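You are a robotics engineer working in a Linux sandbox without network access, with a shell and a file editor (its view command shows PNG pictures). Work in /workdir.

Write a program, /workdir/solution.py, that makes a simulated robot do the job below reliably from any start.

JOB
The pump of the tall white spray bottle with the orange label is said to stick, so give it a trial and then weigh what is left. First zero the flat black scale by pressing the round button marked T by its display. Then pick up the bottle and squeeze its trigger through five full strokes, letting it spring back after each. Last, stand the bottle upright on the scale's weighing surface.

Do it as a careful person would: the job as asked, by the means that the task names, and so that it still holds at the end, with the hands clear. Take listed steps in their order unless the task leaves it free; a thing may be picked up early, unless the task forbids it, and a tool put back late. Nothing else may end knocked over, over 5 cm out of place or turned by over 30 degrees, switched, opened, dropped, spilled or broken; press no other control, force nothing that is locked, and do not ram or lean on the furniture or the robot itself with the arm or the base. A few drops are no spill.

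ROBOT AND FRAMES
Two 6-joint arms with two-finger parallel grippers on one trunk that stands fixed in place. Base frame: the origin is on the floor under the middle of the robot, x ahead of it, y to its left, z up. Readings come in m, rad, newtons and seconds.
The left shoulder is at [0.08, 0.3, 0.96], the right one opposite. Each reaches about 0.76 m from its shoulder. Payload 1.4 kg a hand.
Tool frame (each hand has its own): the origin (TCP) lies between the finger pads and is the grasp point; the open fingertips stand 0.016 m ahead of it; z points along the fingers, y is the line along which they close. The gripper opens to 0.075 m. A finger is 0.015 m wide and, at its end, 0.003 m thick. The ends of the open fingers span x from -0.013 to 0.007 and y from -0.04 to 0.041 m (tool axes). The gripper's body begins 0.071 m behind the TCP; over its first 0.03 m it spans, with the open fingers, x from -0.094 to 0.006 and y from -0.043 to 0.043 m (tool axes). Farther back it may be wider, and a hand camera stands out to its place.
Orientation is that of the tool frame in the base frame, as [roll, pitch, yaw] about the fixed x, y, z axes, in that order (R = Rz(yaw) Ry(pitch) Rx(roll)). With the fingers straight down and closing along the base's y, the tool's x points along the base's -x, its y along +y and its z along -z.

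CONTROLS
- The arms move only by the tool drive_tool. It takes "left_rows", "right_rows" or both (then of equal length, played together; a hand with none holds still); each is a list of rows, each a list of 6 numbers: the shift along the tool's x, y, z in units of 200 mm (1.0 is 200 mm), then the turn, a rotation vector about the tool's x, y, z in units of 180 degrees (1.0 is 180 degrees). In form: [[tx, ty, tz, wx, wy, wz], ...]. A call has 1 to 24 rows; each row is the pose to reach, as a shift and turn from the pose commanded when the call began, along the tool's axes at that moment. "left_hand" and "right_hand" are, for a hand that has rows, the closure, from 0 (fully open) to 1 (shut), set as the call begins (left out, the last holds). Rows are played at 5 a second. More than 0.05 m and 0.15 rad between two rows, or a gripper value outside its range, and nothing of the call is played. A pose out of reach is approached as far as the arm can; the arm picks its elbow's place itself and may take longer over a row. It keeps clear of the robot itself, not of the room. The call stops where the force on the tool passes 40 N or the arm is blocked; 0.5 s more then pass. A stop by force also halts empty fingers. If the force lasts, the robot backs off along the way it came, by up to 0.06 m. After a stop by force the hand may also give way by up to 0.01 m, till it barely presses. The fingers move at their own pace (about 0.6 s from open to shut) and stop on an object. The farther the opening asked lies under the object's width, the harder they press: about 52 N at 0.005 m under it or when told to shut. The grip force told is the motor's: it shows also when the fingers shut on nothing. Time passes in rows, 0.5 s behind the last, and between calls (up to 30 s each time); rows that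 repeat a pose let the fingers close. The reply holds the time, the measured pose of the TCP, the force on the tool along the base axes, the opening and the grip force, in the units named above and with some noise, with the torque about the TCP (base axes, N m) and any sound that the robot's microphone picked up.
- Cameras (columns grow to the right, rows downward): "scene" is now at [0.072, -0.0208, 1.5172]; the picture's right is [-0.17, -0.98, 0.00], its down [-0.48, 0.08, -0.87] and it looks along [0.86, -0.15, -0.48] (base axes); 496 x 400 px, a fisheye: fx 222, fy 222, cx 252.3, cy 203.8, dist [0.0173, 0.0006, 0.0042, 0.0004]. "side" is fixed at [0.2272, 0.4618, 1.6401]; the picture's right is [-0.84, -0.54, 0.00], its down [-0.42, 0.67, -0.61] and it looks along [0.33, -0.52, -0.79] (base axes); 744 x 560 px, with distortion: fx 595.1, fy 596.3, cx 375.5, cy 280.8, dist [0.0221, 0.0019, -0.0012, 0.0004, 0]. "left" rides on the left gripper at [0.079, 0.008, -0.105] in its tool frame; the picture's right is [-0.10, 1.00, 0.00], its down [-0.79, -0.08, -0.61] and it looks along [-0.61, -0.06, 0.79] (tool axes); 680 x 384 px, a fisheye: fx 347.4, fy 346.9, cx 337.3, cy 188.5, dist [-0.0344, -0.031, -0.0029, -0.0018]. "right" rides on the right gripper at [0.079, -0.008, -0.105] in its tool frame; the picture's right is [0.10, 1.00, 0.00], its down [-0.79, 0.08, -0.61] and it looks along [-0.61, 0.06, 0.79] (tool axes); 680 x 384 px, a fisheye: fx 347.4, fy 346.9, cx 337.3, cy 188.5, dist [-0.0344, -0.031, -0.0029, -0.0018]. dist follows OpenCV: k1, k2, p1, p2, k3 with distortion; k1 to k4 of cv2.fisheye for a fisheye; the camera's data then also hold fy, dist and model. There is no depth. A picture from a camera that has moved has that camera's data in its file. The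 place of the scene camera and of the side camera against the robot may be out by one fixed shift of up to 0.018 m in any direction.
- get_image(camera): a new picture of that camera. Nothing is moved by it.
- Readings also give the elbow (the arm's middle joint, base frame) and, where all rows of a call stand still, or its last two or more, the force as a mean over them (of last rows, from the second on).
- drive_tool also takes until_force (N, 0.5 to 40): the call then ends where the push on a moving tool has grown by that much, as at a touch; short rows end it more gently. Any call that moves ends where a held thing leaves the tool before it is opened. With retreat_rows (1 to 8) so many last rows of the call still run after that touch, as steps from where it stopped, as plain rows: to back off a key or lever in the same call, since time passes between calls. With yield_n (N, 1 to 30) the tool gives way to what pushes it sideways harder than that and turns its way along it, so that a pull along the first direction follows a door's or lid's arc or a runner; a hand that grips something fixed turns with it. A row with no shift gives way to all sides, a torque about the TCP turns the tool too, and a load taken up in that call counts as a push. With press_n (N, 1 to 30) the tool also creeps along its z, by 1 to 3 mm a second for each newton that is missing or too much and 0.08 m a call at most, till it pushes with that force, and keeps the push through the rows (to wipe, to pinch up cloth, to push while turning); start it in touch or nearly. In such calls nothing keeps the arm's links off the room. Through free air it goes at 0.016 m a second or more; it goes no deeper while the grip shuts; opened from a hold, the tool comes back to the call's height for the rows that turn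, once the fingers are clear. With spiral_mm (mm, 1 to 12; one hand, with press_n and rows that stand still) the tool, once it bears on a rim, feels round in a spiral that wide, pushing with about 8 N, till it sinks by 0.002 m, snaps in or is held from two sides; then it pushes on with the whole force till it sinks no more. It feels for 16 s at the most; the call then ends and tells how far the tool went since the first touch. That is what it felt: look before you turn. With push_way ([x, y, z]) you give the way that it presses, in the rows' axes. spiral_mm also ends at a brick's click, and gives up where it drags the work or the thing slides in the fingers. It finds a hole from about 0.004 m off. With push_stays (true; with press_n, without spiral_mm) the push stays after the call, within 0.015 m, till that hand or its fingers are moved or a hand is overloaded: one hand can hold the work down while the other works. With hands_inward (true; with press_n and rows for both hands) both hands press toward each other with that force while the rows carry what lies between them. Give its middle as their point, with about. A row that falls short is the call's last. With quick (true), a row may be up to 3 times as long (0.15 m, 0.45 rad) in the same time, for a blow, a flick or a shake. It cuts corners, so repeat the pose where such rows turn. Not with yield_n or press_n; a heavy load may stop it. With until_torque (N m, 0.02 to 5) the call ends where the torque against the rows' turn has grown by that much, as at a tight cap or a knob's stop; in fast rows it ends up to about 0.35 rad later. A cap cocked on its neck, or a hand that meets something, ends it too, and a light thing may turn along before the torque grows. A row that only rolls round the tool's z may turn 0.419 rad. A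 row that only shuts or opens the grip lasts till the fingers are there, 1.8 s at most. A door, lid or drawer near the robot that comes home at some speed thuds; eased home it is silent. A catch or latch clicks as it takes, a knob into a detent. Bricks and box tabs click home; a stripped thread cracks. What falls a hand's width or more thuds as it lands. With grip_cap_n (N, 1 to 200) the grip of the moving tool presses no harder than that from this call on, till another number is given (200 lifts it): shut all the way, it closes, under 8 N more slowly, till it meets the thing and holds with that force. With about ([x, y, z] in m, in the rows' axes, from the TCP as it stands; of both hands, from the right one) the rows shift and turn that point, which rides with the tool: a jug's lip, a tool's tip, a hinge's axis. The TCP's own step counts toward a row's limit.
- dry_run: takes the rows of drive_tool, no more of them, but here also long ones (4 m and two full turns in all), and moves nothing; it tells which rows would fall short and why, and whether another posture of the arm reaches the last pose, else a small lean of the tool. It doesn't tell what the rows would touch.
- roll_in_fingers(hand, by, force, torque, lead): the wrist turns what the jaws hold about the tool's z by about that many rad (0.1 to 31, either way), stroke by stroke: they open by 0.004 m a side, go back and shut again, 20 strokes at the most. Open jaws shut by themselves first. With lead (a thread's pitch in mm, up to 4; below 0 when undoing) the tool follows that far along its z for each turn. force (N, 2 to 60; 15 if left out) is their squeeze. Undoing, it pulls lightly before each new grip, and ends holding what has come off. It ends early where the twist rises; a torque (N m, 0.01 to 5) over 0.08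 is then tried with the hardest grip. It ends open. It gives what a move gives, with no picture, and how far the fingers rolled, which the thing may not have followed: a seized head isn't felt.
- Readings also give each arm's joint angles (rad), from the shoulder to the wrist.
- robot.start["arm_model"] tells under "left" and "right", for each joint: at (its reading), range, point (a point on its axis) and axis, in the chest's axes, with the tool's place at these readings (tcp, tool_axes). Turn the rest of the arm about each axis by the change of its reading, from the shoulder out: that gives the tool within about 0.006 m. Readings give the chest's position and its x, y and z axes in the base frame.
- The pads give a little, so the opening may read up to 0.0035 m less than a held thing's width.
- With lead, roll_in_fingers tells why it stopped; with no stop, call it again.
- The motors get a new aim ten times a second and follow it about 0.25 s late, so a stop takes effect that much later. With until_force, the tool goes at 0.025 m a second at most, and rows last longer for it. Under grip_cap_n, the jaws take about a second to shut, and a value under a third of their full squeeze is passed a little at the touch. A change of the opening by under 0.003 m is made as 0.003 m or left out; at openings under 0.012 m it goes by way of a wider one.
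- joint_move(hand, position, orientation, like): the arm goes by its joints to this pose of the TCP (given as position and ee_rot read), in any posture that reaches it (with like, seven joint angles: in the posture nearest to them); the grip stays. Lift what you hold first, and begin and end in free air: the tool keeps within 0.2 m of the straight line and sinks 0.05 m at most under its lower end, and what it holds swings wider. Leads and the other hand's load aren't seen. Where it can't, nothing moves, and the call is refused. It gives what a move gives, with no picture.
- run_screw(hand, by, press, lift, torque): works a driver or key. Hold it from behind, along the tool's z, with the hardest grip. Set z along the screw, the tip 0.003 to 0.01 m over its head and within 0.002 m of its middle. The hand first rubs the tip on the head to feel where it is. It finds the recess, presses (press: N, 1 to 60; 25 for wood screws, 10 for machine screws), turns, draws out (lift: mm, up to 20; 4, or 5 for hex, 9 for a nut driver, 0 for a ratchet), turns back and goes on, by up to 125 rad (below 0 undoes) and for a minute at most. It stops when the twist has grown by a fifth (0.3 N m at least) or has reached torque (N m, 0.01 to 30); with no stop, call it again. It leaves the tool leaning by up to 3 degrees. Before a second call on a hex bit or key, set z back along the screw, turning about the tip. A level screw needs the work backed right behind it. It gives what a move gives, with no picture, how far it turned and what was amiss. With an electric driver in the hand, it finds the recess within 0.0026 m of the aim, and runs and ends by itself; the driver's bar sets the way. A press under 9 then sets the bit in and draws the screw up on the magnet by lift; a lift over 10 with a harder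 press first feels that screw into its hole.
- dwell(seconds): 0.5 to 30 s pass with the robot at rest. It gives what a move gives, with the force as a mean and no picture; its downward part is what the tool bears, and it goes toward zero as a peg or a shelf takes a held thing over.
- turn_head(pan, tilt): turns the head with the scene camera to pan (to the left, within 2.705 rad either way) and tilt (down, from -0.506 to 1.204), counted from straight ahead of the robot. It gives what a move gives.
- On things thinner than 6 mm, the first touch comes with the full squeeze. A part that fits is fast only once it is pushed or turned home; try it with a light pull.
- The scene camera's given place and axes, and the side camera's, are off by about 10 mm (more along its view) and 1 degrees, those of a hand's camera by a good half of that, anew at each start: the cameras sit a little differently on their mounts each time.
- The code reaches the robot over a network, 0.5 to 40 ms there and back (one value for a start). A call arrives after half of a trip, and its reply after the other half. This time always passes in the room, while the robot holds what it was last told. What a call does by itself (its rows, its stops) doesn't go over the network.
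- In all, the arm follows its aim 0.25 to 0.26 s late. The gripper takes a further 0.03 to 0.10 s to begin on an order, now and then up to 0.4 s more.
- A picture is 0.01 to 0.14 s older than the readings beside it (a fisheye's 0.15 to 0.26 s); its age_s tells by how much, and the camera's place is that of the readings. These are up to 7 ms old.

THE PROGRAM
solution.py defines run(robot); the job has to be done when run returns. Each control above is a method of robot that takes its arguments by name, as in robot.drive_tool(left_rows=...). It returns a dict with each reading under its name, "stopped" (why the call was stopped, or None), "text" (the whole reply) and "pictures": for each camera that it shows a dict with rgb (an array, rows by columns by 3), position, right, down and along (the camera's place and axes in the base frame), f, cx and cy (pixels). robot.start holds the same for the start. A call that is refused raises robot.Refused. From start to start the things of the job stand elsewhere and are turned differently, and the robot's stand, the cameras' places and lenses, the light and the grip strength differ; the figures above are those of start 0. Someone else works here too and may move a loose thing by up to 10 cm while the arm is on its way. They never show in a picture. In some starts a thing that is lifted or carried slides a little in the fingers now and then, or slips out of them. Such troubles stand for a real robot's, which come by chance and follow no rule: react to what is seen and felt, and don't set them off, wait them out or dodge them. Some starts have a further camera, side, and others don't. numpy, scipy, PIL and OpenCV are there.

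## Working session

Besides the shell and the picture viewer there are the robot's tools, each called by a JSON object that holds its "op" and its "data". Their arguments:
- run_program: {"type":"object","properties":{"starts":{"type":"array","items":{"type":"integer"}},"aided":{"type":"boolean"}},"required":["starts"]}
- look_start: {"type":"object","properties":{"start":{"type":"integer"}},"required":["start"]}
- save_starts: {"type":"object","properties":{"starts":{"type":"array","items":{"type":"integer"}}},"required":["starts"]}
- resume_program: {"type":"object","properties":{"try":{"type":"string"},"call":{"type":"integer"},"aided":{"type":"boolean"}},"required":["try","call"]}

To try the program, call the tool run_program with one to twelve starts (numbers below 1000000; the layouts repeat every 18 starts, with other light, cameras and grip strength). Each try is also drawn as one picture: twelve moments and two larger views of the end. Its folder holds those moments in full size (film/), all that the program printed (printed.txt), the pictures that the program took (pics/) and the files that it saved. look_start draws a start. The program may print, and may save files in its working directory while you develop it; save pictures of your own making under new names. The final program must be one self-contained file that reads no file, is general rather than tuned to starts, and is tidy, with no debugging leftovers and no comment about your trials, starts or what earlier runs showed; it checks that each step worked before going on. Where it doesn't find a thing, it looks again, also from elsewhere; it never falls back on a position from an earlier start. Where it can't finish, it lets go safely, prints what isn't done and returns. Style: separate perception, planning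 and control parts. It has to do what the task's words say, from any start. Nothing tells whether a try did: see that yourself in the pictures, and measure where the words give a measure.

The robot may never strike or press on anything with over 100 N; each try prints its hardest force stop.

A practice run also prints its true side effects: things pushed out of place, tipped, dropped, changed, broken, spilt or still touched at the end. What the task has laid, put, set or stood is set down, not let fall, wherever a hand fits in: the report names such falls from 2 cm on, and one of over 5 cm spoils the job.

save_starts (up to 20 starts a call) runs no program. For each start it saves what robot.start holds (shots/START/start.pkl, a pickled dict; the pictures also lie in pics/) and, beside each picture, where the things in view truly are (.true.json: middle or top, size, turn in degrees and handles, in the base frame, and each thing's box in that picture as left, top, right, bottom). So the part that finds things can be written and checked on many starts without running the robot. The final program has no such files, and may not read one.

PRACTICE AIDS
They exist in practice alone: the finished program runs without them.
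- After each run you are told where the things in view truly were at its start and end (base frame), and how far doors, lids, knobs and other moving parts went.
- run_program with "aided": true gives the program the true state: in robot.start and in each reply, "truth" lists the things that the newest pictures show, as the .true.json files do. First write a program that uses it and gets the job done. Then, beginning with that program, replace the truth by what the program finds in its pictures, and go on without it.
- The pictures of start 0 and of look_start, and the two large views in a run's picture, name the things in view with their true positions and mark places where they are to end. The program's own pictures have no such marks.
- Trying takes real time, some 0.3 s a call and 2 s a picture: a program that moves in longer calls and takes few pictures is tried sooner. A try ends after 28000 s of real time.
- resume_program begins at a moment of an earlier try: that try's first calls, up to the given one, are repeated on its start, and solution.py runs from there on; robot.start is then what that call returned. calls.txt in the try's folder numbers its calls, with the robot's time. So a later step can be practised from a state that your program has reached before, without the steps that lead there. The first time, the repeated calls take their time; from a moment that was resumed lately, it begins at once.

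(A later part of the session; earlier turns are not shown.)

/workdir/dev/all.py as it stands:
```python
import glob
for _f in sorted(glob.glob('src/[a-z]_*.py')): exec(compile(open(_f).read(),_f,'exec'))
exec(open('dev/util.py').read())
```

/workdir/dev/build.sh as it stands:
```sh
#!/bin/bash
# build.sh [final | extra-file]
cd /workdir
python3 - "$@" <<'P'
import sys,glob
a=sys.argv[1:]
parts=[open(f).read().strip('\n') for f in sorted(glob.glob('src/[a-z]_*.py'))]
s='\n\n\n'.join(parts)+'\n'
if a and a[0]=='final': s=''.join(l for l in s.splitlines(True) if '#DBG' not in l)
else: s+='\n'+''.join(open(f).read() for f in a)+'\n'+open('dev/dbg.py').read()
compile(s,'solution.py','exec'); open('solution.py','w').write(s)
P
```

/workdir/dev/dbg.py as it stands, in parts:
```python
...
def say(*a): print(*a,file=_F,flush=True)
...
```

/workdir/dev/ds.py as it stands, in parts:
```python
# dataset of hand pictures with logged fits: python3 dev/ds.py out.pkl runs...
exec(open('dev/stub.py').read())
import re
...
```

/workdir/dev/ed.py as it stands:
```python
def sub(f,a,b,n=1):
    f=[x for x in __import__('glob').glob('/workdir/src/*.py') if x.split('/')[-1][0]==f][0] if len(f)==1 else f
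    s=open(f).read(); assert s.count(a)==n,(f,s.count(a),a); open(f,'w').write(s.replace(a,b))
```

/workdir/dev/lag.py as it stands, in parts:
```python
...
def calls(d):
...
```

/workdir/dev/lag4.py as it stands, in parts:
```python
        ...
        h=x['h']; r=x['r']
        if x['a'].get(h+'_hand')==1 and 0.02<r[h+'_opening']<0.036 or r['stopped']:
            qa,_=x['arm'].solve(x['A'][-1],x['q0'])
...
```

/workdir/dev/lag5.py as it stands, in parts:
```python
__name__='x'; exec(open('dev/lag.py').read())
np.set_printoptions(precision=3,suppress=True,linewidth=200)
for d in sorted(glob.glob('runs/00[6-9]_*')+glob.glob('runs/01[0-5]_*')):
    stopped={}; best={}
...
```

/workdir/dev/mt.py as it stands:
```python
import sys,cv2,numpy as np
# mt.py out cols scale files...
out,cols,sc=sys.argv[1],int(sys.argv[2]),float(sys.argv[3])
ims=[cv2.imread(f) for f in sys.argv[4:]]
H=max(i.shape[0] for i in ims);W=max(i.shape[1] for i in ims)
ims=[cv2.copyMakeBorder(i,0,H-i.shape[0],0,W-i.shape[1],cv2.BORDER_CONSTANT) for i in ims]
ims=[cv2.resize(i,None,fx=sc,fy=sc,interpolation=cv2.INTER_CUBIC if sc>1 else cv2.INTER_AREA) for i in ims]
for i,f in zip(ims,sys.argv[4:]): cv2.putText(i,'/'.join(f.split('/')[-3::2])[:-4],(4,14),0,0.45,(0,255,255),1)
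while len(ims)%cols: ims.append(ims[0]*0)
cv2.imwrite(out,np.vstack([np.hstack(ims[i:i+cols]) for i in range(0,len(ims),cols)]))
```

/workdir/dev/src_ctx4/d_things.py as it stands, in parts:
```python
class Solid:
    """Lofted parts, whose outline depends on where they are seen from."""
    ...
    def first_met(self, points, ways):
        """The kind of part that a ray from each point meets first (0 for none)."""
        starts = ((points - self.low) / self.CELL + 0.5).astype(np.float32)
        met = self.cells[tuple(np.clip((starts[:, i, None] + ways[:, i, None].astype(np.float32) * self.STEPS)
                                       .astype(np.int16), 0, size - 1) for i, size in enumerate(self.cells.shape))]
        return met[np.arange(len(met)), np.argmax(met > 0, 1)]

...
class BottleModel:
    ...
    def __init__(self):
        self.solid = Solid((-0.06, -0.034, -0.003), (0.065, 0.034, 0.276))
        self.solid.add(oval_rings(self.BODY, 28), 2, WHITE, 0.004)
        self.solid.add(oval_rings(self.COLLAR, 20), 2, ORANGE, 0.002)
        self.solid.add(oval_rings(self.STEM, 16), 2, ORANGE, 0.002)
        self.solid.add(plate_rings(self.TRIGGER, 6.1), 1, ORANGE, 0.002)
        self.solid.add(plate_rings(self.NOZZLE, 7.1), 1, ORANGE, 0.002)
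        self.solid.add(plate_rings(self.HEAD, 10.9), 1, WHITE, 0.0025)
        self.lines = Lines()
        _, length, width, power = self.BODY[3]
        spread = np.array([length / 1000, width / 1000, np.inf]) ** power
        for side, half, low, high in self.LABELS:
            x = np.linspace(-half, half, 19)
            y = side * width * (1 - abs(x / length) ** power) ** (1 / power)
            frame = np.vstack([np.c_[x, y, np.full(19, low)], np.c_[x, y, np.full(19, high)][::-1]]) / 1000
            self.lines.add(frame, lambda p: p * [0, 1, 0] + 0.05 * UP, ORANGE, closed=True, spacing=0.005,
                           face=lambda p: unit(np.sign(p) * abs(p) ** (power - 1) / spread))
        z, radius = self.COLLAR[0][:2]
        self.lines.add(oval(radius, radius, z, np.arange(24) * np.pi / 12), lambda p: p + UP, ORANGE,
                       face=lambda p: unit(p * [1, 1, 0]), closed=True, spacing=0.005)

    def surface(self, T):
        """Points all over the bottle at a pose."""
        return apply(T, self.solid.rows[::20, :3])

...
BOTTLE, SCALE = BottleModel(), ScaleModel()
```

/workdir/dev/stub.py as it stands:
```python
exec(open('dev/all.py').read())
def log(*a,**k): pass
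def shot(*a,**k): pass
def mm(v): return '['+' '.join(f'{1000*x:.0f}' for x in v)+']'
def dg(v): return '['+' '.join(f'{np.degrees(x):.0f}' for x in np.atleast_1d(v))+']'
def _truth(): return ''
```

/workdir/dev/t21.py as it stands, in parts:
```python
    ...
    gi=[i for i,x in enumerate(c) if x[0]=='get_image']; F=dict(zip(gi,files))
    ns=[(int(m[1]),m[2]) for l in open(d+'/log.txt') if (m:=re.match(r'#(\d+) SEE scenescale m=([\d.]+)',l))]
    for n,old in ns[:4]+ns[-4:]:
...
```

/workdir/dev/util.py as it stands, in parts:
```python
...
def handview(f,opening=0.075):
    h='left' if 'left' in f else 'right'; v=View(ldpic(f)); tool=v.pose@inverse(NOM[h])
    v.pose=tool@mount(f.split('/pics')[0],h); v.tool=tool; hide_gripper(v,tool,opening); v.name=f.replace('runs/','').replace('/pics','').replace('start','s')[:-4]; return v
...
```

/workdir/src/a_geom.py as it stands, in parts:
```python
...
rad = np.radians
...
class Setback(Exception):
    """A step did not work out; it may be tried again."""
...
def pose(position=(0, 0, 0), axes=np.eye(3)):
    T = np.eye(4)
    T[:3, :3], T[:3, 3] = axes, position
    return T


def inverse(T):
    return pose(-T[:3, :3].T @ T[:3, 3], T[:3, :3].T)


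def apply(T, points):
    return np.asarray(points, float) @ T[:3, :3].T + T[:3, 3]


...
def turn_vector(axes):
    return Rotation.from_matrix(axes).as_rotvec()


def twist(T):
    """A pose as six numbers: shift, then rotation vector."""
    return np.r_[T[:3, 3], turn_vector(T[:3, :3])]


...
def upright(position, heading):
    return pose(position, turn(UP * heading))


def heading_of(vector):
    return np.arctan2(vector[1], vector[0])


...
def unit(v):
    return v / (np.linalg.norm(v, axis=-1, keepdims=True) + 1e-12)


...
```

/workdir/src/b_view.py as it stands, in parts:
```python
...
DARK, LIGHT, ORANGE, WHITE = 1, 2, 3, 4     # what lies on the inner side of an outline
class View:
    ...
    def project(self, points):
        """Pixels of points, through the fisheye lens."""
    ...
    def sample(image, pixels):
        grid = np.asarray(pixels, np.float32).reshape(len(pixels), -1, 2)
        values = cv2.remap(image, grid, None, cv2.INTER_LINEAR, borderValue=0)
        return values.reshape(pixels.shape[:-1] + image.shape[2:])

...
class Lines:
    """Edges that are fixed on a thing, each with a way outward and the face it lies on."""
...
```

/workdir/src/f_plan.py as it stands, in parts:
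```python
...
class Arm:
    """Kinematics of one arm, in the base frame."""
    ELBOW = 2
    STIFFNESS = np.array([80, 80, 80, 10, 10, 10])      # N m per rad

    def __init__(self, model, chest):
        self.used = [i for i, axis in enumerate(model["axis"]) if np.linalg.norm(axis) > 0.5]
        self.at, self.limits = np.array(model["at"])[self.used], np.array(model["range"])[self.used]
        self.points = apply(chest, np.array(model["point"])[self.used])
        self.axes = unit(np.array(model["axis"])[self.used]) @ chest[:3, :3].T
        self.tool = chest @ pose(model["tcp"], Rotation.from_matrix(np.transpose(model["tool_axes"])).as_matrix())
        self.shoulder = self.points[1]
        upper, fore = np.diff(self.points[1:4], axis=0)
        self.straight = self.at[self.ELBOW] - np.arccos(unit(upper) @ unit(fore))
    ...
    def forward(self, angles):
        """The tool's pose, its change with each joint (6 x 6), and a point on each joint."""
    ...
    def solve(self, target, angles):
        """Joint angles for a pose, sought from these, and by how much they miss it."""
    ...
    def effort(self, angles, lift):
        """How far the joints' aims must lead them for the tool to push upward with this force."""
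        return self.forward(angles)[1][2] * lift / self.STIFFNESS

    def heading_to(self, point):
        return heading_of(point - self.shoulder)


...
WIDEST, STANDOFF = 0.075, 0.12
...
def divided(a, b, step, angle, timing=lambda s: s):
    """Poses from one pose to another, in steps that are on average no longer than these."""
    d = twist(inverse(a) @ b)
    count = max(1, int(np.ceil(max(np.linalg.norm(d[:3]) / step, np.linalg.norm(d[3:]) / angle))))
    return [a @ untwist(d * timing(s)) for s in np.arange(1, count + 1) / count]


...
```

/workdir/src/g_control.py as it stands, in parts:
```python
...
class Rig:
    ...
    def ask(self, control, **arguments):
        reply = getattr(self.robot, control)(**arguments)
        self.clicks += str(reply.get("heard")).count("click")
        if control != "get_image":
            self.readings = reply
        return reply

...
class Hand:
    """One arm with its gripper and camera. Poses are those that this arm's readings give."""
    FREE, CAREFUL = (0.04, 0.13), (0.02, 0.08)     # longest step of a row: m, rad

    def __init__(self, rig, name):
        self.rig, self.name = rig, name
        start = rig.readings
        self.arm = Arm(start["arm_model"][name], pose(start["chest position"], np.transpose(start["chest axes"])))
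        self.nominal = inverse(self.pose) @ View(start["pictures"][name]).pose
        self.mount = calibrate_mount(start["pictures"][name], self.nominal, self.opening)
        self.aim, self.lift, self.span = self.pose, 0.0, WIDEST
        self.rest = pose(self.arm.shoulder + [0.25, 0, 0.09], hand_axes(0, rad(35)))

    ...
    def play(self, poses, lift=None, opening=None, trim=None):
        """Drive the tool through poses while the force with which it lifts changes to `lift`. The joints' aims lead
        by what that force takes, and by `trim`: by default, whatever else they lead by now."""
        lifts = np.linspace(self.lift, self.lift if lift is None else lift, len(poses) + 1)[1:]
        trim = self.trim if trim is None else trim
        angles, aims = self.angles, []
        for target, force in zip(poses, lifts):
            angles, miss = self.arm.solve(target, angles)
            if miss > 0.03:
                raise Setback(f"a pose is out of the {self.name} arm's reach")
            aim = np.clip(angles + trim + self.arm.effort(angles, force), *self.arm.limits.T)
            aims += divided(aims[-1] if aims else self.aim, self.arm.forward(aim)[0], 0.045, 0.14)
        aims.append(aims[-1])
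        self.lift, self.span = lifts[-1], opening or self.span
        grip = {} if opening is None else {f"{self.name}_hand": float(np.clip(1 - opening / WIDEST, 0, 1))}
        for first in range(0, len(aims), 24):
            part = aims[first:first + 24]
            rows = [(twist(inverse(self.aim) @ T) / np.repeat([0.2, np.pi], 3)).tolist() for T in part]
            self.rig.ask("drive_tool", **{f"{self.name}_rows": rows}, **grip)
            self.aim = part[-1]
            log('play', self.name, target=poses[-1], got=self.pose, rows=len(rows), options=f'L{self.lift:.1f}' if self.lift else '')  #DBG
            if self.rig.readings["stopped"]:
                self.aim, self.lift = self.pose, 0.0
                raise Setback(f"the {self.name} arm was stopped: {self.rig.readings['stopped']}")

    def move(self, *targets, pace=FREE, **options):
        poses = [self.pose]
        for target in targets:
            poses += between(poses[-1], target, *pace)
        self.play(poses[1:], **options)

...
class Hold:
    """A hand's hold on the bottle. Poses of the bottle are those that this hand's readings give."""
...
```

```bash
cd /workdir && cat > dev/lag6.py <<'P'
__name__='x'; exec(open('dev/lag.py').read())
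import re
out=[]
for d in sorted(glob.glob('runs/01[0-5]_*')):
    see={int(m[1]):(rad(np.array(m[3].split(),float)),np.array(m[2].split(),float)) for l in open(d+'/log.txt') if (m:=re.match(r'#(\d+) SEE bottle m=[\d.]+ s=\d+ \[(.*?)\] up\[(.*?)\]',l))}
    stopped={}; cur=None
    for x in calls(d):
        h=x['h']; r=x['r']
        if stopped.get(h): continue
        if x['a'].get(h+'_hand')==1 and 0.02<r[h+'_opening']<0.028:
            up=np.mean([see[k][0] for k in (x['n']-1,x['n']+1) if k in see],0); fw=unit(x['p1'][:2,2])
            cur=dict(d=d[9:].replace('start',''),n=x['n'],h=h,lean=-up@fw,side=up@[-fw[1],fw[0]],ang=0,pos=0,st=''); out.append(cur)
        if cur and cur['h']==h:
            if r['stopped']: cur['st']='B' if 'blocked' in r['stopped'] else 'S'; stopped[h]=1; cur=None; continue
            if r[h+'_opening']>.03: cur=None; continue
            cur['ang']=max(cur['ang'],np.linalg.norm(turn_vector(x['A'][-1][:3,:3]@x['p1'][:3,:3].T))); cur['pos']=max(cur['pos'],np.linalg.norm((x['A'][-1]-x['p1'])[:3,3]))
for o in sorted(out,key=lambda o:-(o['lean']+o['ang'])):
    if o['ang']>.15: print(f"{o['d']}{o['h'][0]}{o['st']} {o['ang']:.2f}+{o['lean']:.2f}={o['lean']+o['ang']:.2f} s{o['side']:.2f} p{1000*o['pos']:.0f}",end=' | ')
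P
python3 dev/lag6.py
```

```text
307l 0.35+0.09=0.44 s0.06 p130 | 125l 0.36+0.08=0.44 s0.08 p141 | 109lB 0.35+0.08=0.43 s0.06 p130 | 315lB 0.32+0.10=0.42 s0.08 p110 | 4l 0.35+0.08=0.42 s-0.02 p130 | 7rB 0.30+0.11=0.41 s-0.05 p98 | 316l 0.36+0.04=0.40 s0.03 p137 | 117l 0.31+0.08=0.39 s0.10 p123 | 310l 0.33+0.04=0.37 s-0.05 p126 | 312l 0.32+0.05=0.37 s0.10 p118 | 118lS 0.30+0.07=0.37 s0.04 p112 | 122l 0.35+0.02=0.37 s0.07 p131 | 111lS 0.31+0.06=0.37 s0.02 p113 | 219l 0.33+0.04=0.37 s0.06 p123 | 206l 0.33+0.04=0.36 s0.00 p130 | 13l 0.33+0.03=0.36 s0.02 p131 | 313rB 0.31+0.05=0.36 s-0.04 p105 | 224l 0.37+-0.01=0.36 s0.02 p141 | 201l 0.32+0.03=0.36 s0.04 p126 | 219r 0.34+0.02=0.35 s0.01 p115 | 316r 0.33+0.03=0.35 s0.04 p113 | 4l 0.29+0.06=0.35 s-0.00 p126 | 125r 0.35+-0.00=0.35 s0.03 p140 | 118r 0.33+0.02=0.35 s0.04 p114 | 206r 0.32+0.03=0.35 s-0.02 p107 | 311l 0.31+0.03=0.34 s0.06 p119 | 113lS 0.29+0.05=0.34 s0.05 p90 | 120r 0.33+-0.00=0.33 s-0.03 p124 | 114l 0.32+-0.00=0.32 s0.10 p128 | 120lS 0.31+0.02=0.32 s0.04 p114 | 310r 0.32+0.00=0.32 s-0.02 p101 | 308l 0.36+-0.04=0.32 s0.06 p148 | 201r 0.33+-0.01=0.32 s0.00 p112 | 122r 0.29+0.03=0.32 s0.05 p86 | 7l 0.33+-0.02=0.31 s-0.01 p136 | 4r 0.29+0.02=0.31 s-0.03 p92 | 111rS 0.29+0.02=0.31 s-0.00 p96 | 306l 0.36+-0.07=0.30 s0.03 p137 | 312r 0.30+-0.01=0.30 s-0.05 p99 | 224r 0.32+-0.03=0.29 s-0.02 p108 | 110l 0.37+-0.09=0.28 s0.04 p151 | 311r 0.34+-0.07=0.27 s-0.02 p119 | 307r 0.26+0.00=0.27 s-0.01 p84 | 113rS 0.33+-0.07=0.25 s-0.03 p114 | 109r 0.26+-0.01=0.25 s-0.01 p80 | 114r 0.29+-0.05=0.23 s-0.01 p91 | 
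```

```bash
cd /workdir; cat > dev/lag7.py <<'P'
__name__='x'; exec(open('dev/lag.py').read())
np.set_printoptions(precision=3,suppress=True,linewidth=200)
al=[]
for d in sorted(glob.glob('runs/01[0-5]_*')):
    stopped={}; D={}
    for x in calls(d):
        h=x['h']; r=x['r']
        if r['stopped']: stopped[h]=1
        if stopped.get(h) or not 0.02<r[h+'_opening']<0.028: continue
        if (x['A'][-1]-x['p1'])[2,3]<.06 or (x['old']-x['p0'])[2,3]<.06 or x['p1'][2,3]<1.13: continue
        qa,_=x['arm'].solve(x['A'][-1],x['q1']); dq=qa-x['q1']; e=x['arm'].effort(x['q1'],1.0); mv=x['q1']-x['q0']
        for j in (1,2,3):
            if abs(mv[j])>.012: D.setdefault((h,j,int(np.sign(mv[j]*e[j]))),[]).append((dq[j]/e[j],e[j]))
    for h in('left','right'):
        row=[]
        for j in(1,2,3):
            u,dn=D.get((h,j,1)),D.get((h,j,-1))
            row+=[np.median(u,0)[0],np.median(dn,0)[0],(np.median(u,0)[0]-np.median(dn,0)[0])*abs(np.median(u,0)[1])] if u and dn else [np.nan]*3
        if not np.isnan(row).all(): al.append(row)
al=np.array(al); print('cols: up N, down N, band rad for shoulder, elbow, wrist; n=',len(al))
for p in (10,50,90): print(p,np.nanpercentile(al,p,axis=0))
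P
python3 dev/lag7.py
```

```text
cols: up N, down N, band rad for shoulder, elbow, wrist; n= 30
10 [9.266 5.647 0.025 9.675 5.218 0.017 8.334 7.202 0.014]
50 [10.502  5.883  0.034 10.419  6.558  0.025  8.67   7.449  0.027]
90 [10.915  6.278  0.04  11.237  7.313  0.032  8.901  7.77   0.035]
```

```bash
cd /workdir && python3 - <<'P'
exec(open('dev/ed.py').read())
sub('f','''    STIFFNESS = np.array([80, 80, 80, 10, 10, 10])      # N m per rad
''','''    STIFFNESS = np.array([80, 80, 80, 10, 10, 10])      # N m per rad
    STICKING = 0.035                                    # rad that an aim can change by before its joint follows
''')
sub('f','''    def heading_to(self''','''    def from_above(self, aims):
        """Joint aims for a loaded arm that lead it a little higher and then let it sink to the last one. Friction
        then bears part of the load, and the tool comes to rest nearer to its command."""
        boost = np.clip(self.effort(aims[-1], 6), -self.STICKING, self.STICKING)
        return [aim + boost for aim in aims] + [aims[-1] + share * boost for share in (1, 0.7, 0.4, 0.15, 0)]

    def heading_to(self''')
s=open('src/g_control.py').read()
a=s.index("            aim = np.clip(angles + trim"); b=s.index("    def move(self")
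s=s[:a]+'''            aims.append(angles + trim + self.arm.effort(angles, force))
        self.lift, self.span = lifts[-1], opening or self.span
        self._target = poses[-1]  #DBG
        if self.lift > 0:
            for first in range(0, len(aims), self.LOADED_ROWS):
                self.drive(self.arm.from_above(aims[first:first + self.LOADED_ROWS]), opening)
        else:
            self.drive(aims, opening)

    def drive(self, aims, opening):
        """Command the tool poses that these joint aims give."""
        path = [self.aim]
        for aim in aims + aims[-1:]:
            path += divided(path[-1], self.arm.forward(np.clip(aim, *self.arm.limits.T))[0], 0.045, 0.14)
        grip = {} if opening is None else {f"{self.name}_hand": float(np.clip(1 - opening / WIDEST, 0, 1))}
        for first in range(1, len(path), self.MOST_ROWS):
            part = path[first:first + self.MOST_ROWS]
            rows = [(twist(inverse(self.aim) @ T) / np.repeat([0.2, np.pi], 3)).tolist() for T in part]
            self.rig.ask("drive_tool", **{f"{self.name}_rows": rows}, **grip)
            self.aim = part[-1]
            log('play', self.name, target=self._target, got=self.pose, rows=len(rows), options=f'L{self.lift:.1f} lag{np.linalg.norm(twist(inverse(self.aim) @ self.pose)[3:]):.3f}' if self.lift else '')  #DBG
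            if self.rig.readings["stopped"]:
                self.aim, self.lift = self.pose, 0.0
                raise Setback(f"the {self.name} arm was stopped: {self.rig.readings['stopped']}")

'''+s[b:]
open('src/g_control.py','w').write(s)
sub('g','''# longest step of a row: m, rad
''','''# longest step of a row: m, rad
    MOST_ROWS, LOADED_ROWS = 24, 15
''')
P
cat > dev/x1.py <<'P'
# after the first lift: raise the final lead step by step till "blocked", then go on with the job
_l0=Hold.lift; _X=[0]
def _lift(self):
    _l0(self); hand=self.hand
    if _X[0]: return
    _X[0]=1; q=hand.arm.solve(hand.aim,hand.angles)[0]; b=np.clip(hand.arm.effort(q,6),-.035,.035)
    say('PROBE')
    for s in np.arange(.1,1.15,.1): hand.drive([q+s*b],None)
    say('PROBE END'); hand.drive([q],None)
Hold.lift=_lift
P
dev/build.sh dev/x1.py
```

```text
(no output)
```

{"op": "run_program", "data": {"starts": [315,313]}}

```text
start 315: the program ran to its end; ended at 282 s after 189 calls; force stops 0; side effects: none; picture: runs/017_start315/film.png
truly, at the start (base frame, m): parts scale tare button middle [0.579, 0.095, 0.879], slid to -0.0 (shut 0.0, open 0.002); spray bottle middle [0.591, -0.103, 0.995], turned -137.0 degrees; spray bottle trigger middle [0.618, -0.078, 1.085], turned to -0.0 degrees (shut 0.0, open 20.0); parts scale pan top [0.683, 0.15, 0.878], turned -90.0 degrees; big nut middle [0.6, 0.53, 0.864], turned -50.0 degrees; parts scale middle [0.665, 0.15, 0.869], turned -90.0 degrees; long bolt middle [0.641, 0.581, 0.865], turned 20.0 degrees; big nut middle [0.692, 0.555, 0.864], turned -70.0 degrees; big nut middle [0.71, 0.535, 0.864], turned -90.0 degrees; wire brush middle [0.806, 0.32, 0.88], turned -88.0 degrees; right workbench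 drawer middle [0.779, -0.319, 0.735], slid to 0.0 (shut 0.0, open 0.544); left workbench drawer middle [0.779, 0.419, 0.735], slid to 0.0 (shut 0.0, open 0.544); cross screwdriver middle [0.825, -0.33, 0.875], turned 98.0 degrees; long bolt middle [0.697, 0.618, 0.865], turned -138.0 degrees; long bolt middle [0.748, 0.568, 0.865], turned -98.0 degrees
truly, at the end (base frame, m): parts scale tare button middle [0.579, 0.095, 0.879], slid to -0.0 (shut 0.0, open 0.002); spray bottle middle [0.693, 0.143, 1.013], turned 168.0 degrees; spray bottle trigger middle [0.729, 0.136, 1.103], turned to -0.0 degrees (shut 0.0, open 20.0); parts scale pan top [0.683, 0.15, 0.878], turned -90.0 degrees; big nut middle [0.6, 0.53, 0.864], turned -50.0 degrees; parts scale middle [0.665, 0.15, 0.869], turned -90.0 degrees; long bolt middle [0.641, 0.581, 0.865], turned 20.0 degrees
truly, parts that move: parts scale tare button slides from 0 (shut) to 2 (open) mm: -0 at the start, -0 to 2 on the way, -0 at the end; spray bottle trigger turns from 0 (shut) to 20 (open) degrees: -0 at the start, -0 to 20 on the way, -0 at the end; right workbench drawer slides from 0 (shut) to 544 (open) mm: 0 at the start, 0 to 0 on the way, 0 at the end; left workbench drawer slides from 0 (shut) to 544 (open) mm: 0 at the start, 0 to 0 on the way, 0 at the end; bracket bolt turns from 0 (shut) to 200 (open) degrees: 0 at the start, 0 to 0 on the way, 0 at the end; started nail slides from 0 (shut) to 24 (open) mm: 0 at the start, 0 to 0 on the way, 0 at the end; started screw turns from 0 (shut) to 1656 (open) degrees: 0 at the start, 0 to 0 on the way, 0 at the end; ultrasonic bath power button slides from 0 (shut) to 2 (open) mm: -0 at the start, -0 to -0 on the way, -0 at the end
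Setback: the left arm was stopped: stopped in row 2 (left hand): the arm was blocked; the commanded pose is now the measured one
Setback: the bottle did not come over the weighing surface
Done.
calls 189 t=282 cpu=57

start 313: the program ran to its end; ended at 399 s after 233 calls; force stops 0; side effects: none; picture: runs/017_start313/film.png
truly, at the start (base frame, m): parts scale tare button middle [0.579, -0.005, 0.879], slid to -0.0 (shut 0.0, open 0.002); spray bottle middle [0.643, -0.144, 0.995], turned 175.0 degrees; spray bottle trigger middle [0.68, -0.148, 1.085], turned to -0.0 degrees (shut 0.0, open 20.0); parts scale pan top [0.683, 0.05, 0.878], turned -90.0 degrees; big nut middle [0.71, 0.435, 0.864], turned -90.0 degrees; vice screw bar middle [0.46, 0.65, 0.906], turned to 0.0 degrees (shut 0.0, open 200.0); parts scale middle [0.665, 0.05, 0.869], turned -90.0 degrees; long bolt middle [0.697, 0.518, 0.865], turned -138.0 degrees; vice jaw middle [0.535, 0.65, 0.93], slid to 0.0 (shut 0.0, open 0.08); long bolt middle [0.748, 0.468, 0.865], turned -98.0 degrees; left workbench drawer middle [0.779, 0.319, 0.735], slid to 0.0 (shut 0.0, open 0.544); right workbench drawer middle [0.779, -0.419, 0.735], slid to 0.0 (shut 0.0, open 0.544); wire brush middle [0.806, 0.22, 0.88], turned -88.0 degrees; long bolt middle [0.782, 0.498, 0.865], turned -76.0 degrees; hammer middle [0.848, -0.14, 0.876], turned -93.0 degrees
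truly, at the end (base frame, m): parts scale tare button middle [0.579, -0.005, 0.879], slid to -0.0 (shut 0.0, open 0.002); spray bottle middle [0.689, 0.054, 1.013], turned 160.0 degrees; spray bottle trigger middle [0.723, 0.041, 1.103], turned to -0.0 degrees (shut 0.0, open 20.0); parts scale pan top [0.683, 0.05, 0.878], turned -90.0 degrees; big nut middle [0.6, 0.43, 0.864], turned -50.0 degrees; long bolt middle [0.641, 0.481, 0.865], turned 20.0 degrees; vice jaw middle [0.535, 0.65, 0.93], slid to 0.0 (shut 0.0, open 0.08); big nut middle [0.692, 0.455, 0.864], turned -70.0 degrees
truly, parts that move: parts scale tare button slides from 0 (shut) to 2 (open) mm: -0 at the start, -0 to 2 on the way, -0 at the end; spray bottle trigger turns from 0 (shut) to 20 (open) degrees: -0 at the start, -0 to 20 on the way, -0 at the end; vice screw bar turns from 0 (shut) to 200 (open) degrees: 0 at the start, 0 to 0 on the way, 0 at the end; vice jaw slides from 0 (shut) to 80 (open) mm: 0 at the start, 0 to 0 on the way, 0 at the end; left workbench drawer slides from 0 (shut) to 544 (open) mm: 0 at the start, 0 to 0 on the way, 0 at the end; right workbench drawer slides from 0 (shut) to 544 (open) mm: 0 at the start, 0 to 0 on the way, 0 at the end; started nail slides from 0 (shut) to 24 (open) mm: 0 at the start, 0 to 0 on the way, 0 at the end; started screw turns from 0 (shut) to 1656 (open) degrees: 0 at the start, 0 to 0 on the way, 0 at the end
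Setback: the right arm was stopped: stopped in row 2 (right hand): the arm was blocked; the commanded pose is now the measured one
Setback: the bottle is not where it was expected
Setback: the right arm was stopped: stopped in row 7 (right hand): the held thing left the tool; the commanded pose is now the measured one
Done.
calls 233 t=399 cpu=115
```

```bash
cd /workdir && for r in runs/017*; do echo $r; grep -E " L[0-9]|PROBE|SETB|held|PLAN|off " $r/log.txt | sed -E 's/stopped in row ([0-9]+) \([a-z ]*\): ([a-z ]*).*/STOP\1 \2/; s/p=\[[^]]*\] //; s/Fz=[-0-9]* //' | cut -c1-100 | head -44; done
```

```text
runs/017_start313
#31 PLAN right grasp[0 0 0] place[630 -125 842] stand[-21 24][-26] 
#49 held [-6 -1 249][-5 -0 -0] 
#50 r e=[-0 1 2][0 -0 0] o=23.9 L4.0 lag0.127 
#51 r e=[-0 1 3][0 -1 0] o=23.9 L5.5 lag0.179 
#52 r e=[-0 2 4][0 -1 1] o=23.9 L7.0 lag0.231 
#53 r e=[-1 1 12][1 -2 1] o=23.9 L8.5 lag0.264 
#54 r e=[-2 1 30][2 -5 1] o=23.9 L10.0 lag0.266 
#55 held [-6 -1 249][-4 -0 -0] 
PROBE
#56 r e=[-2 2 28][1 -4 1] o=23.9 L7.4 lag0.288 
#57 r e=[-2 2 28][1 -4 1] o=23.9 L7.4 lag0.299 
#58 r e=[-2 1 29][1 -4 1] o=23.9 L7.4 lag0.305 
#59 r e=[-2 1 30][2 -4 1] o=23.9 L7.4 lag0.311 
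#60 r e=[-2 2 31][2 -4 1] o=23.9 L7.4 lag0.320 
#61 r e=[-2 2 1][-0 1 1] o=23.8 L7.4 lag0.433 STOP2 the arm was blocked
#61 SETBACK the right arm was stopped: STOP2 the arm was blocked
#71 PLAN right grasp[180 0 0] place[630 -130 843] stand[-16 19][-126] 
#75 SETBACK the bottle is not where it was expected 
#81 PLAN right grasp[0 0 0] place[630 -130 843] stand[-16 19][-21] 
#96 held [-4 -1 253][1 -1 1] 
#97 r e=[0 1 3][0 0 0] o=23.8 L4.0 lag0.040 
#98 r e=[0 0 4][0 -0 0] o=23.8 L5.5 lag0.089 
#99 r e=[0 1 5][0 -0 0] o=23.8 L7.0 lag0.141 
#100 r e=[-14 -5 104][7 -17 1] o=0.0 L8.5 lag0.114 STOP7 the held thing left the tool
#100 SETBACK the right arm was stopped: STOP7 the held thing left the tool
#107 PLAN right grasp[0 0 0] place[630 -115 842] stand[-26 23][-20] 
#128 held [-3 -0 252][-4 1 -0] 
#129 r e=[0 0 3][-0 -0 0] o=23.9 L4.0 lag0.137 
#130 r e=[0 1 4][-0 -0 0] o=23.9 L5.5 lag0.191 
#131 r e=[1 0 5][-0 -0 0] o=23.9 L7.0 lag0.243 
#132 r e=[0 -0 13][0 -2 0] o=23.9 L8.5 lag0.268 
#133 r e=[-1 -2 35][2 -5 0] o=23.9 L10.0 lag0.266 
#134 held [-3 -0 251][-3 2 -0] 
#135 r e=[-1 -1 7][1 -1 0] o=23.9 L7.5 lag0.199 
#136 held [-3 -1 251][-5 2 0] 
#137 r e=[0 2 1][0 -0 -0] o=23.9 L7.5 lag0.194 
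#145 PLAN left grasp[0 0 -10] place[630 -115 842] standNone 
#160 held [-2 1 251][0 -0 -0] 
#161 l e=[1 -1 2][-0 0 -1] o=23.9 L4.0 lag0.140 
#162 l e=[1 -1 3][0 -0 -0] o=23.9 L5.5 lag0.195 
#163 l e=[0 -1 3][-0 -1 -0] o=23.9 L7.0 lag0.236 
#164 l e=[0 2 15][-2 -2 -0] o=23.9 L8.5 lag0.261 
#165 l e=[-0 -1 -1][0 0 -0] o=23.9 L8.5 lag0.267 
#166 held [-2 1 252][1 -1 -0] 
runs/017_start315
#28 PLAN right grasp[0 0 0] place[610 -25 858] stand[0 0][-15] 
#42 held [-3 1 252][0 0 -0] 
#50 PLAN left grasp[0 0 -10] place[610 -30 858] standNone 
#66 held [-4 1 249][-1 1 -0] 
#67 l e=[1 -0 3][-0 -0 -1] o=24.1 L4.0 lag0.120 
#68 l e=[1 -1 4][-0 -0 -1] o=24.1 L5.5 lag0.168 
#69 l e=[0 -1 5][-1 -1 -1] o=24.1 L7.0 lag0.216 
#70 l e=[-1 -1 8][-1 -1 -1] o=24.1 L8.5 lag0.259 
#71 l e=[-2 1 31][-3 -4 -1] o=24.1 L10.0 lag0.256 
#72 held [-4 0 249][-1 1 -0] 
PROBE
#73 l e=[-2 1 29][-3 -3 -1] o=24.1 L7.8 lag0.276 
#74 l e=[-1 2 29][-3 -3 -1] o=24.1 L7.8 lag0.285 
#75 l e=[-1 2 29][-3 -3 -1] o=24.1 L7.8 lag0.295 
#76 l e=[-2 1 30][-3 -3 -1] o=24.1 L7.8 lag0.305 
#77 l e=[-2 0 31][-3 -4 -1] o=24.1 L7.8 lag0.312 
#78 l e=[-2 -0 32][-3 -4 -1] o=24.1 L7.8 lag0.320 
#79 l e=[-2 0 33][-3 -4 -1] o=24.1 L7.8 lag0.329 
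#80 l e=[0 -2 2][1 1 -1] o=23.7 L7.8 lag0.443 STOP2 the arm was blocked
#80 SETBACK the left arm was stopped: STOP2 the arm was blocked
#92 PLAN left grasp[0 0 -10] place[610 -15 858] standNone 
#111 held [-4 1 252][0 0 -1] 
#112 l e=[-1 -1 3][-0 -0 -0] o=24.1 L4.0 lag0.027 
#113 l e=[-2 -1 4][-1 -1 -1] o=24.1 L5.5 lag0.074 
#114 l e=[-4 -0 5][-1 -1 -1] o=24.1 L7.0 lag0.122 
#115 l e=[-5 3 18][-2 -2 -1] o=24.1 L8.5 lag0.148 
#116 held [-4 0 252][-1 -0 -0] 
#116 PLAN pump [595 -20 858][-42] 
#117 l e=[1 1 -6][0 0 0] o=24.1 L3.7 lag0.156 
#118 l e=[0 3 0][-1 1 1] o=24.1 L3.7 lag0.161 
#119 held [-4 -1 252][0 -0 1] 
#120 l e=[-4 4 1][-0 -1 -0] o=24.1 L3.7 lag0.152 
#121 l e=[2 2 -4][-0 1 1] o=24.1 L3.7 lag0.166 
#122 held [-4 -1 252][-1 -0 1] 
#162 l e=[3 -2 -2][-1 1 -0] o=23.7 L3.7 lag0.181 
#163 held [-4 -0 255][0 -0 -0] 
#165 off [-2 -12 24][-1 1 -2] 
#166 held [-4 -0 255][0 -0 -0] 
#168 off [-1 -11 24][-1 1 -3] 
#169 held [-4 -0 255][0 -0 -0] 
#171 off [-2 -12 24][-1 1 -2] 
#172 held [-4 -0 255][0 -0 -0] 
#174 off [-2 -12 24][-1 1 -3] 
#175 held [-4 -0 255][0 -0 -0] 
```

```bash
cd /workdir; grep -E "SEE|PLAN|SETB" runs/017_start313/log.txt | sed -n '5,26p' | cut -c1-110; echo; grep -B4 "not where" runs/015_start313/log.txt | grep -E "SEE|PLAN|SETB" | cut -c1-110; ls runs/017_start313/fit_0[67]*
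```

```text
#14 SEE scale m=0.72 s=1035 [580 13 902] up[-4 -5] h[1]
#19 SEE scale m=0.64 s=919 [579 12 903] up[-4 -5] h[1]
#29 SEE scenescale m=0.76 s=219 [590 -8 863] up[0 0] h[-0]
#29 SEE scenebottle m=0.34 s=97 [651 -150 1043] up[0 -0] h[-6]
#31 SEE bottle m=0.29 s=301 [631 -137 1099] up[-2 -1] h[-6]
#31 PLAN right grasp[0 0 0] place[630 -125 842] stand[-21 24][-26] 
#33 SEE bottle m=0.37 s=376 [633 -137 1100] up[-6 -3] h[-5]
#35 SEE bottle m=0.42 s=144 [628 -136 1097] up[-6 -4] h[-4]
#38 SEE bottle m=0.43 s=228 [629 -141 1094] up[-5 -3] h[-2]
#40 SEE bottle m=0.43 s=289 [629 -143 1092] up[-5 -2] h[-2]
#45 SEE bottle m=0.39 s=306 [628 -141 1091] up[-4 -2] h[-1]
#47 SEE bottle m=0.39 s=310 [629 -143 1091] up[-3 -3] h[-5]
#49 SEE bottle m=0.44 s=264 [630 -140 1091] up[-4 -2] h[-5]
#55 SEE bottle m=0.47 s=276 [632 -138 1122] up[-8 -4] h[-5]
#61 SETBACK the right arm was stopped: stopped in row 2 (right hand): the arm was blocked; the commanded pose 
#69 SEE scenescale m=0.77 s=220 [589 -8 864] up[0 0] h[-0]
#69 SEE scenebottle m=0.36 s=105 [646 -149 1043] up[-0 -0] h[-2]
#71 SEE bottle m=0.25 s=246 [631 -135 1104] up[-1 -0] h[-176]
#71 PLAN right grasp[180 0 0] place[630 -130 843] stand[-16 19][-126] 
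#73 SEE bottle m=0.28 s=274 [634 -135 1106] up[-1 -1] h[-175]
#75 SEE bottle m=0.22 s=92 [608 -131 1080] up[-2 -2] h[-167]
#75 SETBACK the bottle is not where it was expected 

#138 SEE bottle m=0.28 s=276 [635 -135 1102] up[-2 -1] h[-175]
#140 SEE bottle m=0.20 s=105 [625 -135 1100] up[2 -3] h[-180]
#140 SETBACK the bottle is not where it was expected 
#148 SEE bottle m=0.28 s=270 [640 -132 1105] up[-0 -1] h[-174]
#150 SEE bottle m=0.24 s=94 [612 -131 1082] up[-1 -2] h[-166]
#150 SETBACK the bottle is not where it was expected 
#292 SEE bottle m=0.30 s=288 [649 -120 1103] up[-1 -1] h[-173]
#294 SEE bottle m=0.24 s=87 [622 -119 1081] up[-2 -2] h[-165]
#294 SETBACK the bottle is not where it was expected 
runs/017_start313/fit_069_scenebottle.jpg
runs/017_start313/fit_069_scenescale.jpg
runs/017_start313/fit_071_bottle.jpg
runs/017_start313/fit_073_bottle.jpg
runs/017_start313/fit_075_bottle.jpg
runs/017_start313/fit_079_scenebottle.jpg
runs/017_start313/fit_079_scenescale.jpg
```

```bash
cd /workdir && rm -f v/a.png && python3 dev/mt.py v/a.png 2 0.8 runs/017_start313/fit_031_bottle.jpg runs/017_start313/fit_071_bottle.jpg runs/017_start313/fit_033_bottle.jpg runs/017_start313/fit_075_bottle.jpg
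```

```text
(no output)
```

View /workdir/v/a.png

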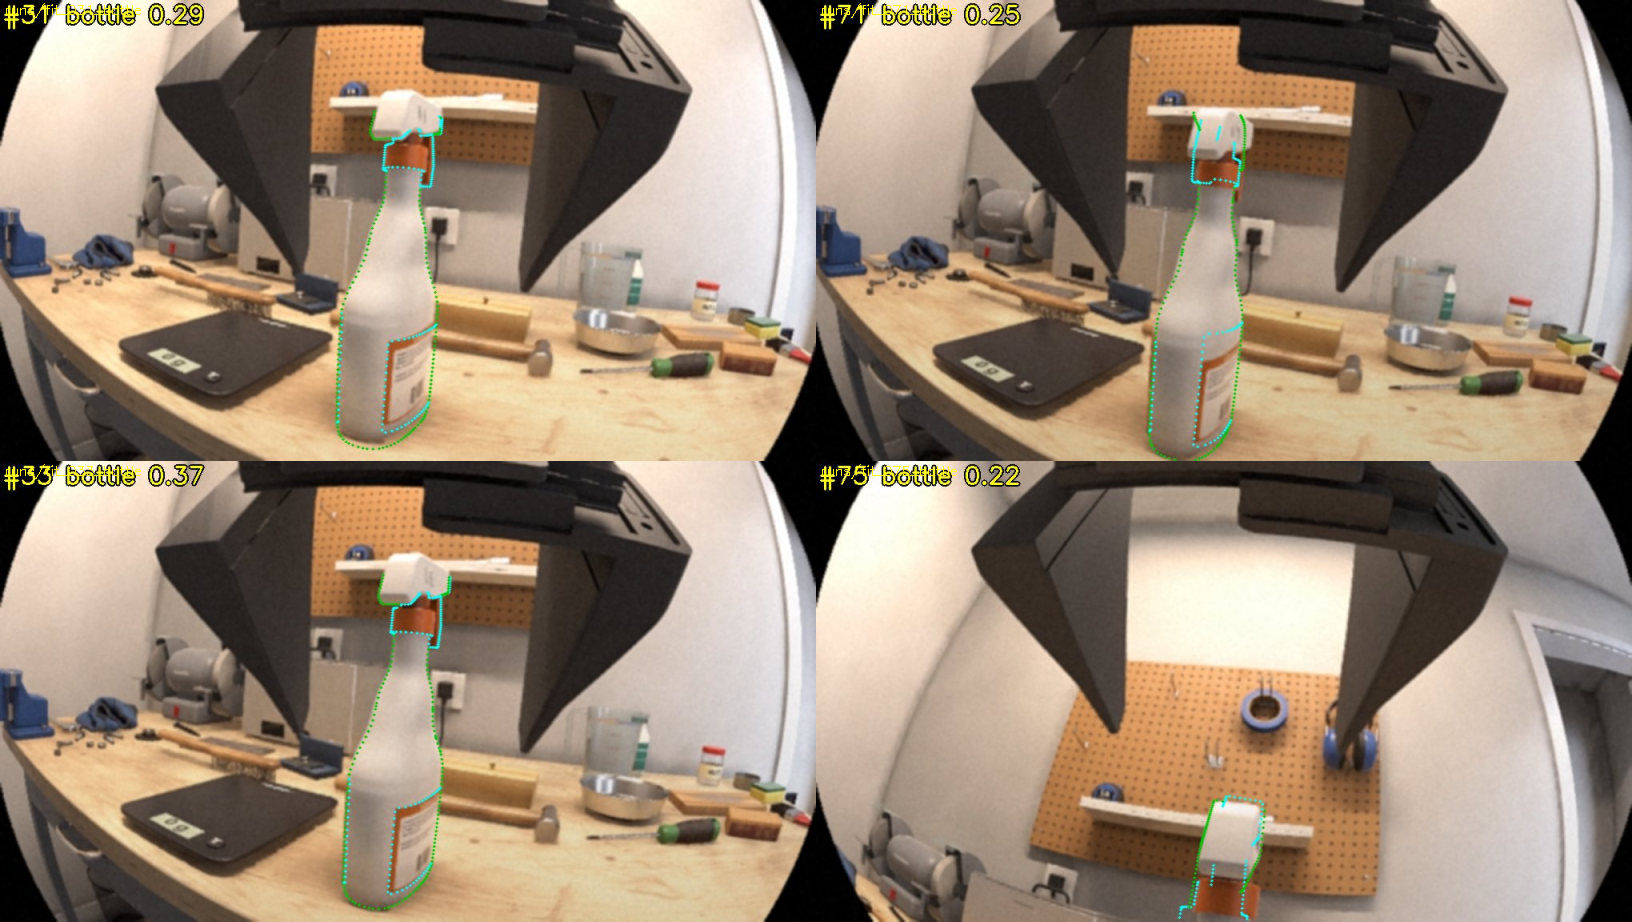

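```bash
cd /workdir && python3 - <<'P'
exec(open('dev/ed.py').read())
sub('d','''    def surface(self, T):''','''    def colouring(self, view, T):
        """How well (0 to 1) a view shows the bottle's top orange and white where it would be so at this pose."""
        sight = unit(apply(inverse(T), view.pose[:3, 3]) - self.top)
        kinds = self.solid.first_met(self.top + 0.06 * sight, -sight)
        pixels = view.project(apply(T, self.top))
        shows = view.sample(view.free, pixels) > 0.99
        agrees = (view.sample(view.warmth, pixels) > 0.4) == (kinds == ORANGE)
        return agrees[shows].mean() if shows.sum() > 40 else 1.0

    def surface(self, T):''')
sub('d','''        self.lines = Lines()
        _, length''','''        filled = self.solid.low + Solid.CELL * 5 * np.argwhere(self.solid.cells[::5, ::5, ::5])
        self.top = filled[filled[:, 2] > 0.19]
        self.lines = Lines()
        _, length''')
P
python3 dev/ds.py dev/ds5.pkl runs/01[0-7]_* 2>&1 | tail -8; cat > dev/t22.py <<'P'
exec(open('dev/stub.py').read())
D=[o for o in pickle.load(open('dev/ds5.pkl','rb')) if o['name']=='bottle']; print(len(D),len(BOTTLE.top))
for o in D:
    v=handview(o['f'],o['op']); o['c']=BOTTLE.colouring(v,o['T']); o['cf']=BOTTLE.colouring(v,o['T']@upright((0,0,0),np.pi))
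pickle.dump(D,open('dev/ds5b.pkl','wb'))
b=np.arange(.4,1.01,.05)
print(b.round(2)); print(np.histogram([o['c'] for o in D],b)[0]); print(np.histogram([o['cf'] for o in D],b)[0])
for o in sorted(D,key=lambda o:o['c'])[:30]: print(o['f'][5:].replace('/pics',''),o['n'],o['match'],f"{o['c']:.2f} {o['cf']:.2f}",dg(heading_of(o['T'][:3,0])))
P
time python3 dev/t22.py
```

```text
bottle 1400 [  1  13  31  18  20  34 176 285 443 230 126  23   0   0   0   0   0   0]
 vs truth mean [-1.088  1.057  3.988 -1.084 -0.251  0.294] sd [ 9.131  4.007 14.947  2.533  2.895  1.821] max [33.    14.    44.     8.838 10.047  9.018]
scale 158 [ 1  0  0  0  0  0  1  1  0  0  2  7  7 17 26 54 42  0]
 vs truth mean [ 4.    -0.521  0.972 -0.576 -0.255  0.663] sd [ 5.824 10.261 11.913  2.279  2.573  1.395] max [21.    30.    39.     6.02   5.006  3.01 ]
1399 682
[0.4  0.45 0.5  0.55 0.6  0.65 0.7  0.75 0.8  0.85 0.9  0.95 1.  ]
[  1   2   3   8   8   7   7  13  41 168 478 648]
[  6   7  39  61 122 278 216 158 143 171 165  14]
011_start109/284_left.png 246 0.2 0.29 0.33 [-23]
011_start109/430_left.png 387 0.18 0.30 0.31 [-17]
011_start109/422_left.png 379 0.16 0.33 0.40 [172]
011_start109/302_left.png 262 0.18 0.36 0.30 [-18]
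011_start109/361_left.png 318 0.19 0.38 0.36 [-24]
013_start201/116_right.png 93 0.1 0.41 0.35 [-178]
011_start109/438_left.png 395 0.18 0.46 0.33 [-18]
011_start111/246_right.png 211 0.09 0.46 0.75 [143]
012_start122/057_right.png 45 0.07 0.50 0.68 [158]
011_start109/257_left.png 222 0.18 0.50 0.33 [-17]
017_start313/092_right.png 75 0.22 0.54 0.70 [-167]
015_start313/176_right.png 150 0.24 0.55 0.70 [-166]
011_start109/388_left.png 345 0.18 0.57 0.43 [-17]
013_start201/043_right.png 34 0.1 0.57 0.49 [49]
011_start109/462_left.png 419 0.18 0.59 0.45 [-17]
013_start201/092_right.png 73 0.1 0.59 0.35 [-164]
012_start118/051_right.png 40 0.12 0.59 0.59 [31]
015_start313/328_right.png 294 0.24 0.60 0.71 [-165]
015_start313/171_right.png 146 0.27 0.60 0.84 [-174]
017_start313/090_right.png 73 0.28 0.60 0.87 [-175]
011_start109/369_left.png 326 0.23 0.61 0.95 [155]
011_start109/266_left.png 230 0.22 0.62 0.94 [153]
015_start313/324_right.png 290 0.3 0.63 0.85 [-173]
011_start109/345_left.png 302 0.22 0.63 0.96 [151]
015_start313/165_right.png 140 0.2 0.64 0.89 [-180]
011_start109/391_left.png 348 0.11 0.65 0.25 [-178]
013_start201/062_right.png 48 0.1 0.65 0.46 [119]
011_start109/464_left.png 421 0.11 0.65 0.69 [131]
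011_start109/252_right.png 217 0.1 0.66 0.90 [144]
015_start313/174_right.png 148 0.28 0.67 0.86 [-174]
real	0m33.205s
user	0m31.327s
sys	0m0.908s
```

```bash
cd /workdir && python3 - <<'P'
import pickle,numpy as np
D=pickle.load(open('dev/ds5b.pkl','rb'))
for o in sorted(D,key=lambda o:o['c']):
    if .66<o['c']<.83 and o['match']>.24: print(o['f'][5:].replace('/pics','').replace('start','').replace('.png',''),f"#{o['n']} m{o['match']} c{o['c']:.2f}/{o['cf']:.2f} o{1000*o['op']:.0f}",end=' | ')
P
cat dev/t14.py | head -40
```

```text
015_313/174_right #148 m0.28 c0.67/0.86 o75 | 017_313/087_right #71 m0.25 c0.69/0.90 o75 | 015_313/163_right #138 m0.28 c0.69/0.93 o75 | 015_313/326_right #292 m0.3 c0.70/0.91 o75 | 015_308/079_right #63 m0.45 c0.71/0.72 o32 | 015_310/119_left #99 m0.33 c0.74/0.71 o44 | 015_313/160_right #136 m0.27 c0.75/0.99 o75 | 015_306/063_right #51 m0.27 c0.77/0.76 o44 | 015_306/053_right #43 m0.43 c0.77/0.77 o32 | 010_13/094_left #77 m0.35 c0.78/0.76 o32 | 015_310/114_left #94 m0.36 c0.78/0.79 o44 | 015_310/044_right #36 m0.42 c0.79/0.66 o75 | 010_4/041_right #33 m0.45 c0.79/0.42 o75 | 013_206/100_right #81 m0.38 c0.79/0.77 o32 | 015_306/067_right #55 m0.32 c0.80/0.80 o44 | 014_224/119_right #100 m0.35 c0.80/0.79 o32 | 010_13/087_left #71 m0.29 c0.80/0.82 o50 | 015_308/077_right #61 m0.37 c0.80/0.82 o50 | 015_310/042_right #34 m0.44 c0.80/0.60 o75 | 011_110/081_right #64 m0.33 c0.80/0.79 o33 | 010_13/098_left #80 m0.3 c0.80/0.81 o44 | 015_310/065_right #54 m0.35 c0.81/0.62 o24 | 010_4/097_right #79 m0.32 c0.81/0.78 o32 | 015_310/053_right #44 m0.38 c0.81/0.66 o75 | 013_206/046_right #36 m0.39 c0.82/0.75 o75 | 013_206/014_right #11 m0.37 c0.82/0.74 o75 | 011_110/041_right #32 m0.49 c0.82/0.61 o75 | 013_206/043_right #34 m0.38 c0.83/0.75 o75 | exec(open('dev/stub.py').read())
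D=pickle.load(open('dev/ds1.pkl','rb'))[::3]+pickle.load(open('dev/ds2.pkl','rb')); rng=np.random.default_rng(int(sys.argv[1]))
last=[None]
def shot(v,m,f,t): last[0]=f
def parts(v,T):
    p,px,ac,k,l=outline_in(v,BOTTLE,T)
    if len(p)<5: return [0,1,0,1]
    o,s=nearest_edges(v,px,ac,k,2); w=l*s*np.exp(-(o/1.3)**2)
    return [w[k==ORANGE].sum(),l[k==ORANGE].sum(),w[k==WHITE].sum(),l[k==WHITE].sum()]
out=[]
for o in [o for o in D if o['name']=='bottle' and o['match']>.21][int(sys.argv[1])::2]:
    v=handview(o['f'],o['op'])
    try: T=recognise(v,BOTTLE,o['T'],0.004)
    except Setback: T=last[0].pose
    d=np.linalg.norm(v.pose[:3,3]-apply(T,BOTTLE.pivot)); out.append((1,d,last[0].match,*parts(v,T),v.name))
    a=rng.uniform(0,7); G=shifted(T,rng.uniform(.05,.1)*np.array([np.cos(a),np.sin(a),0]))
    try: F=recognise(v,BOTTLE,G,0.012)
    except Setback: F=last[0].pose
    if np.linalg.norm(apply(F,BOTTLE.pivot)-apply(T,BOTTLE.pivot))>.025: out.append((0,d,last[0].match,*parts(v,F),v.name))
pickle.dump(out,open(f'/tmp/o{sys.argv[1]}.pkl','wb'))
```

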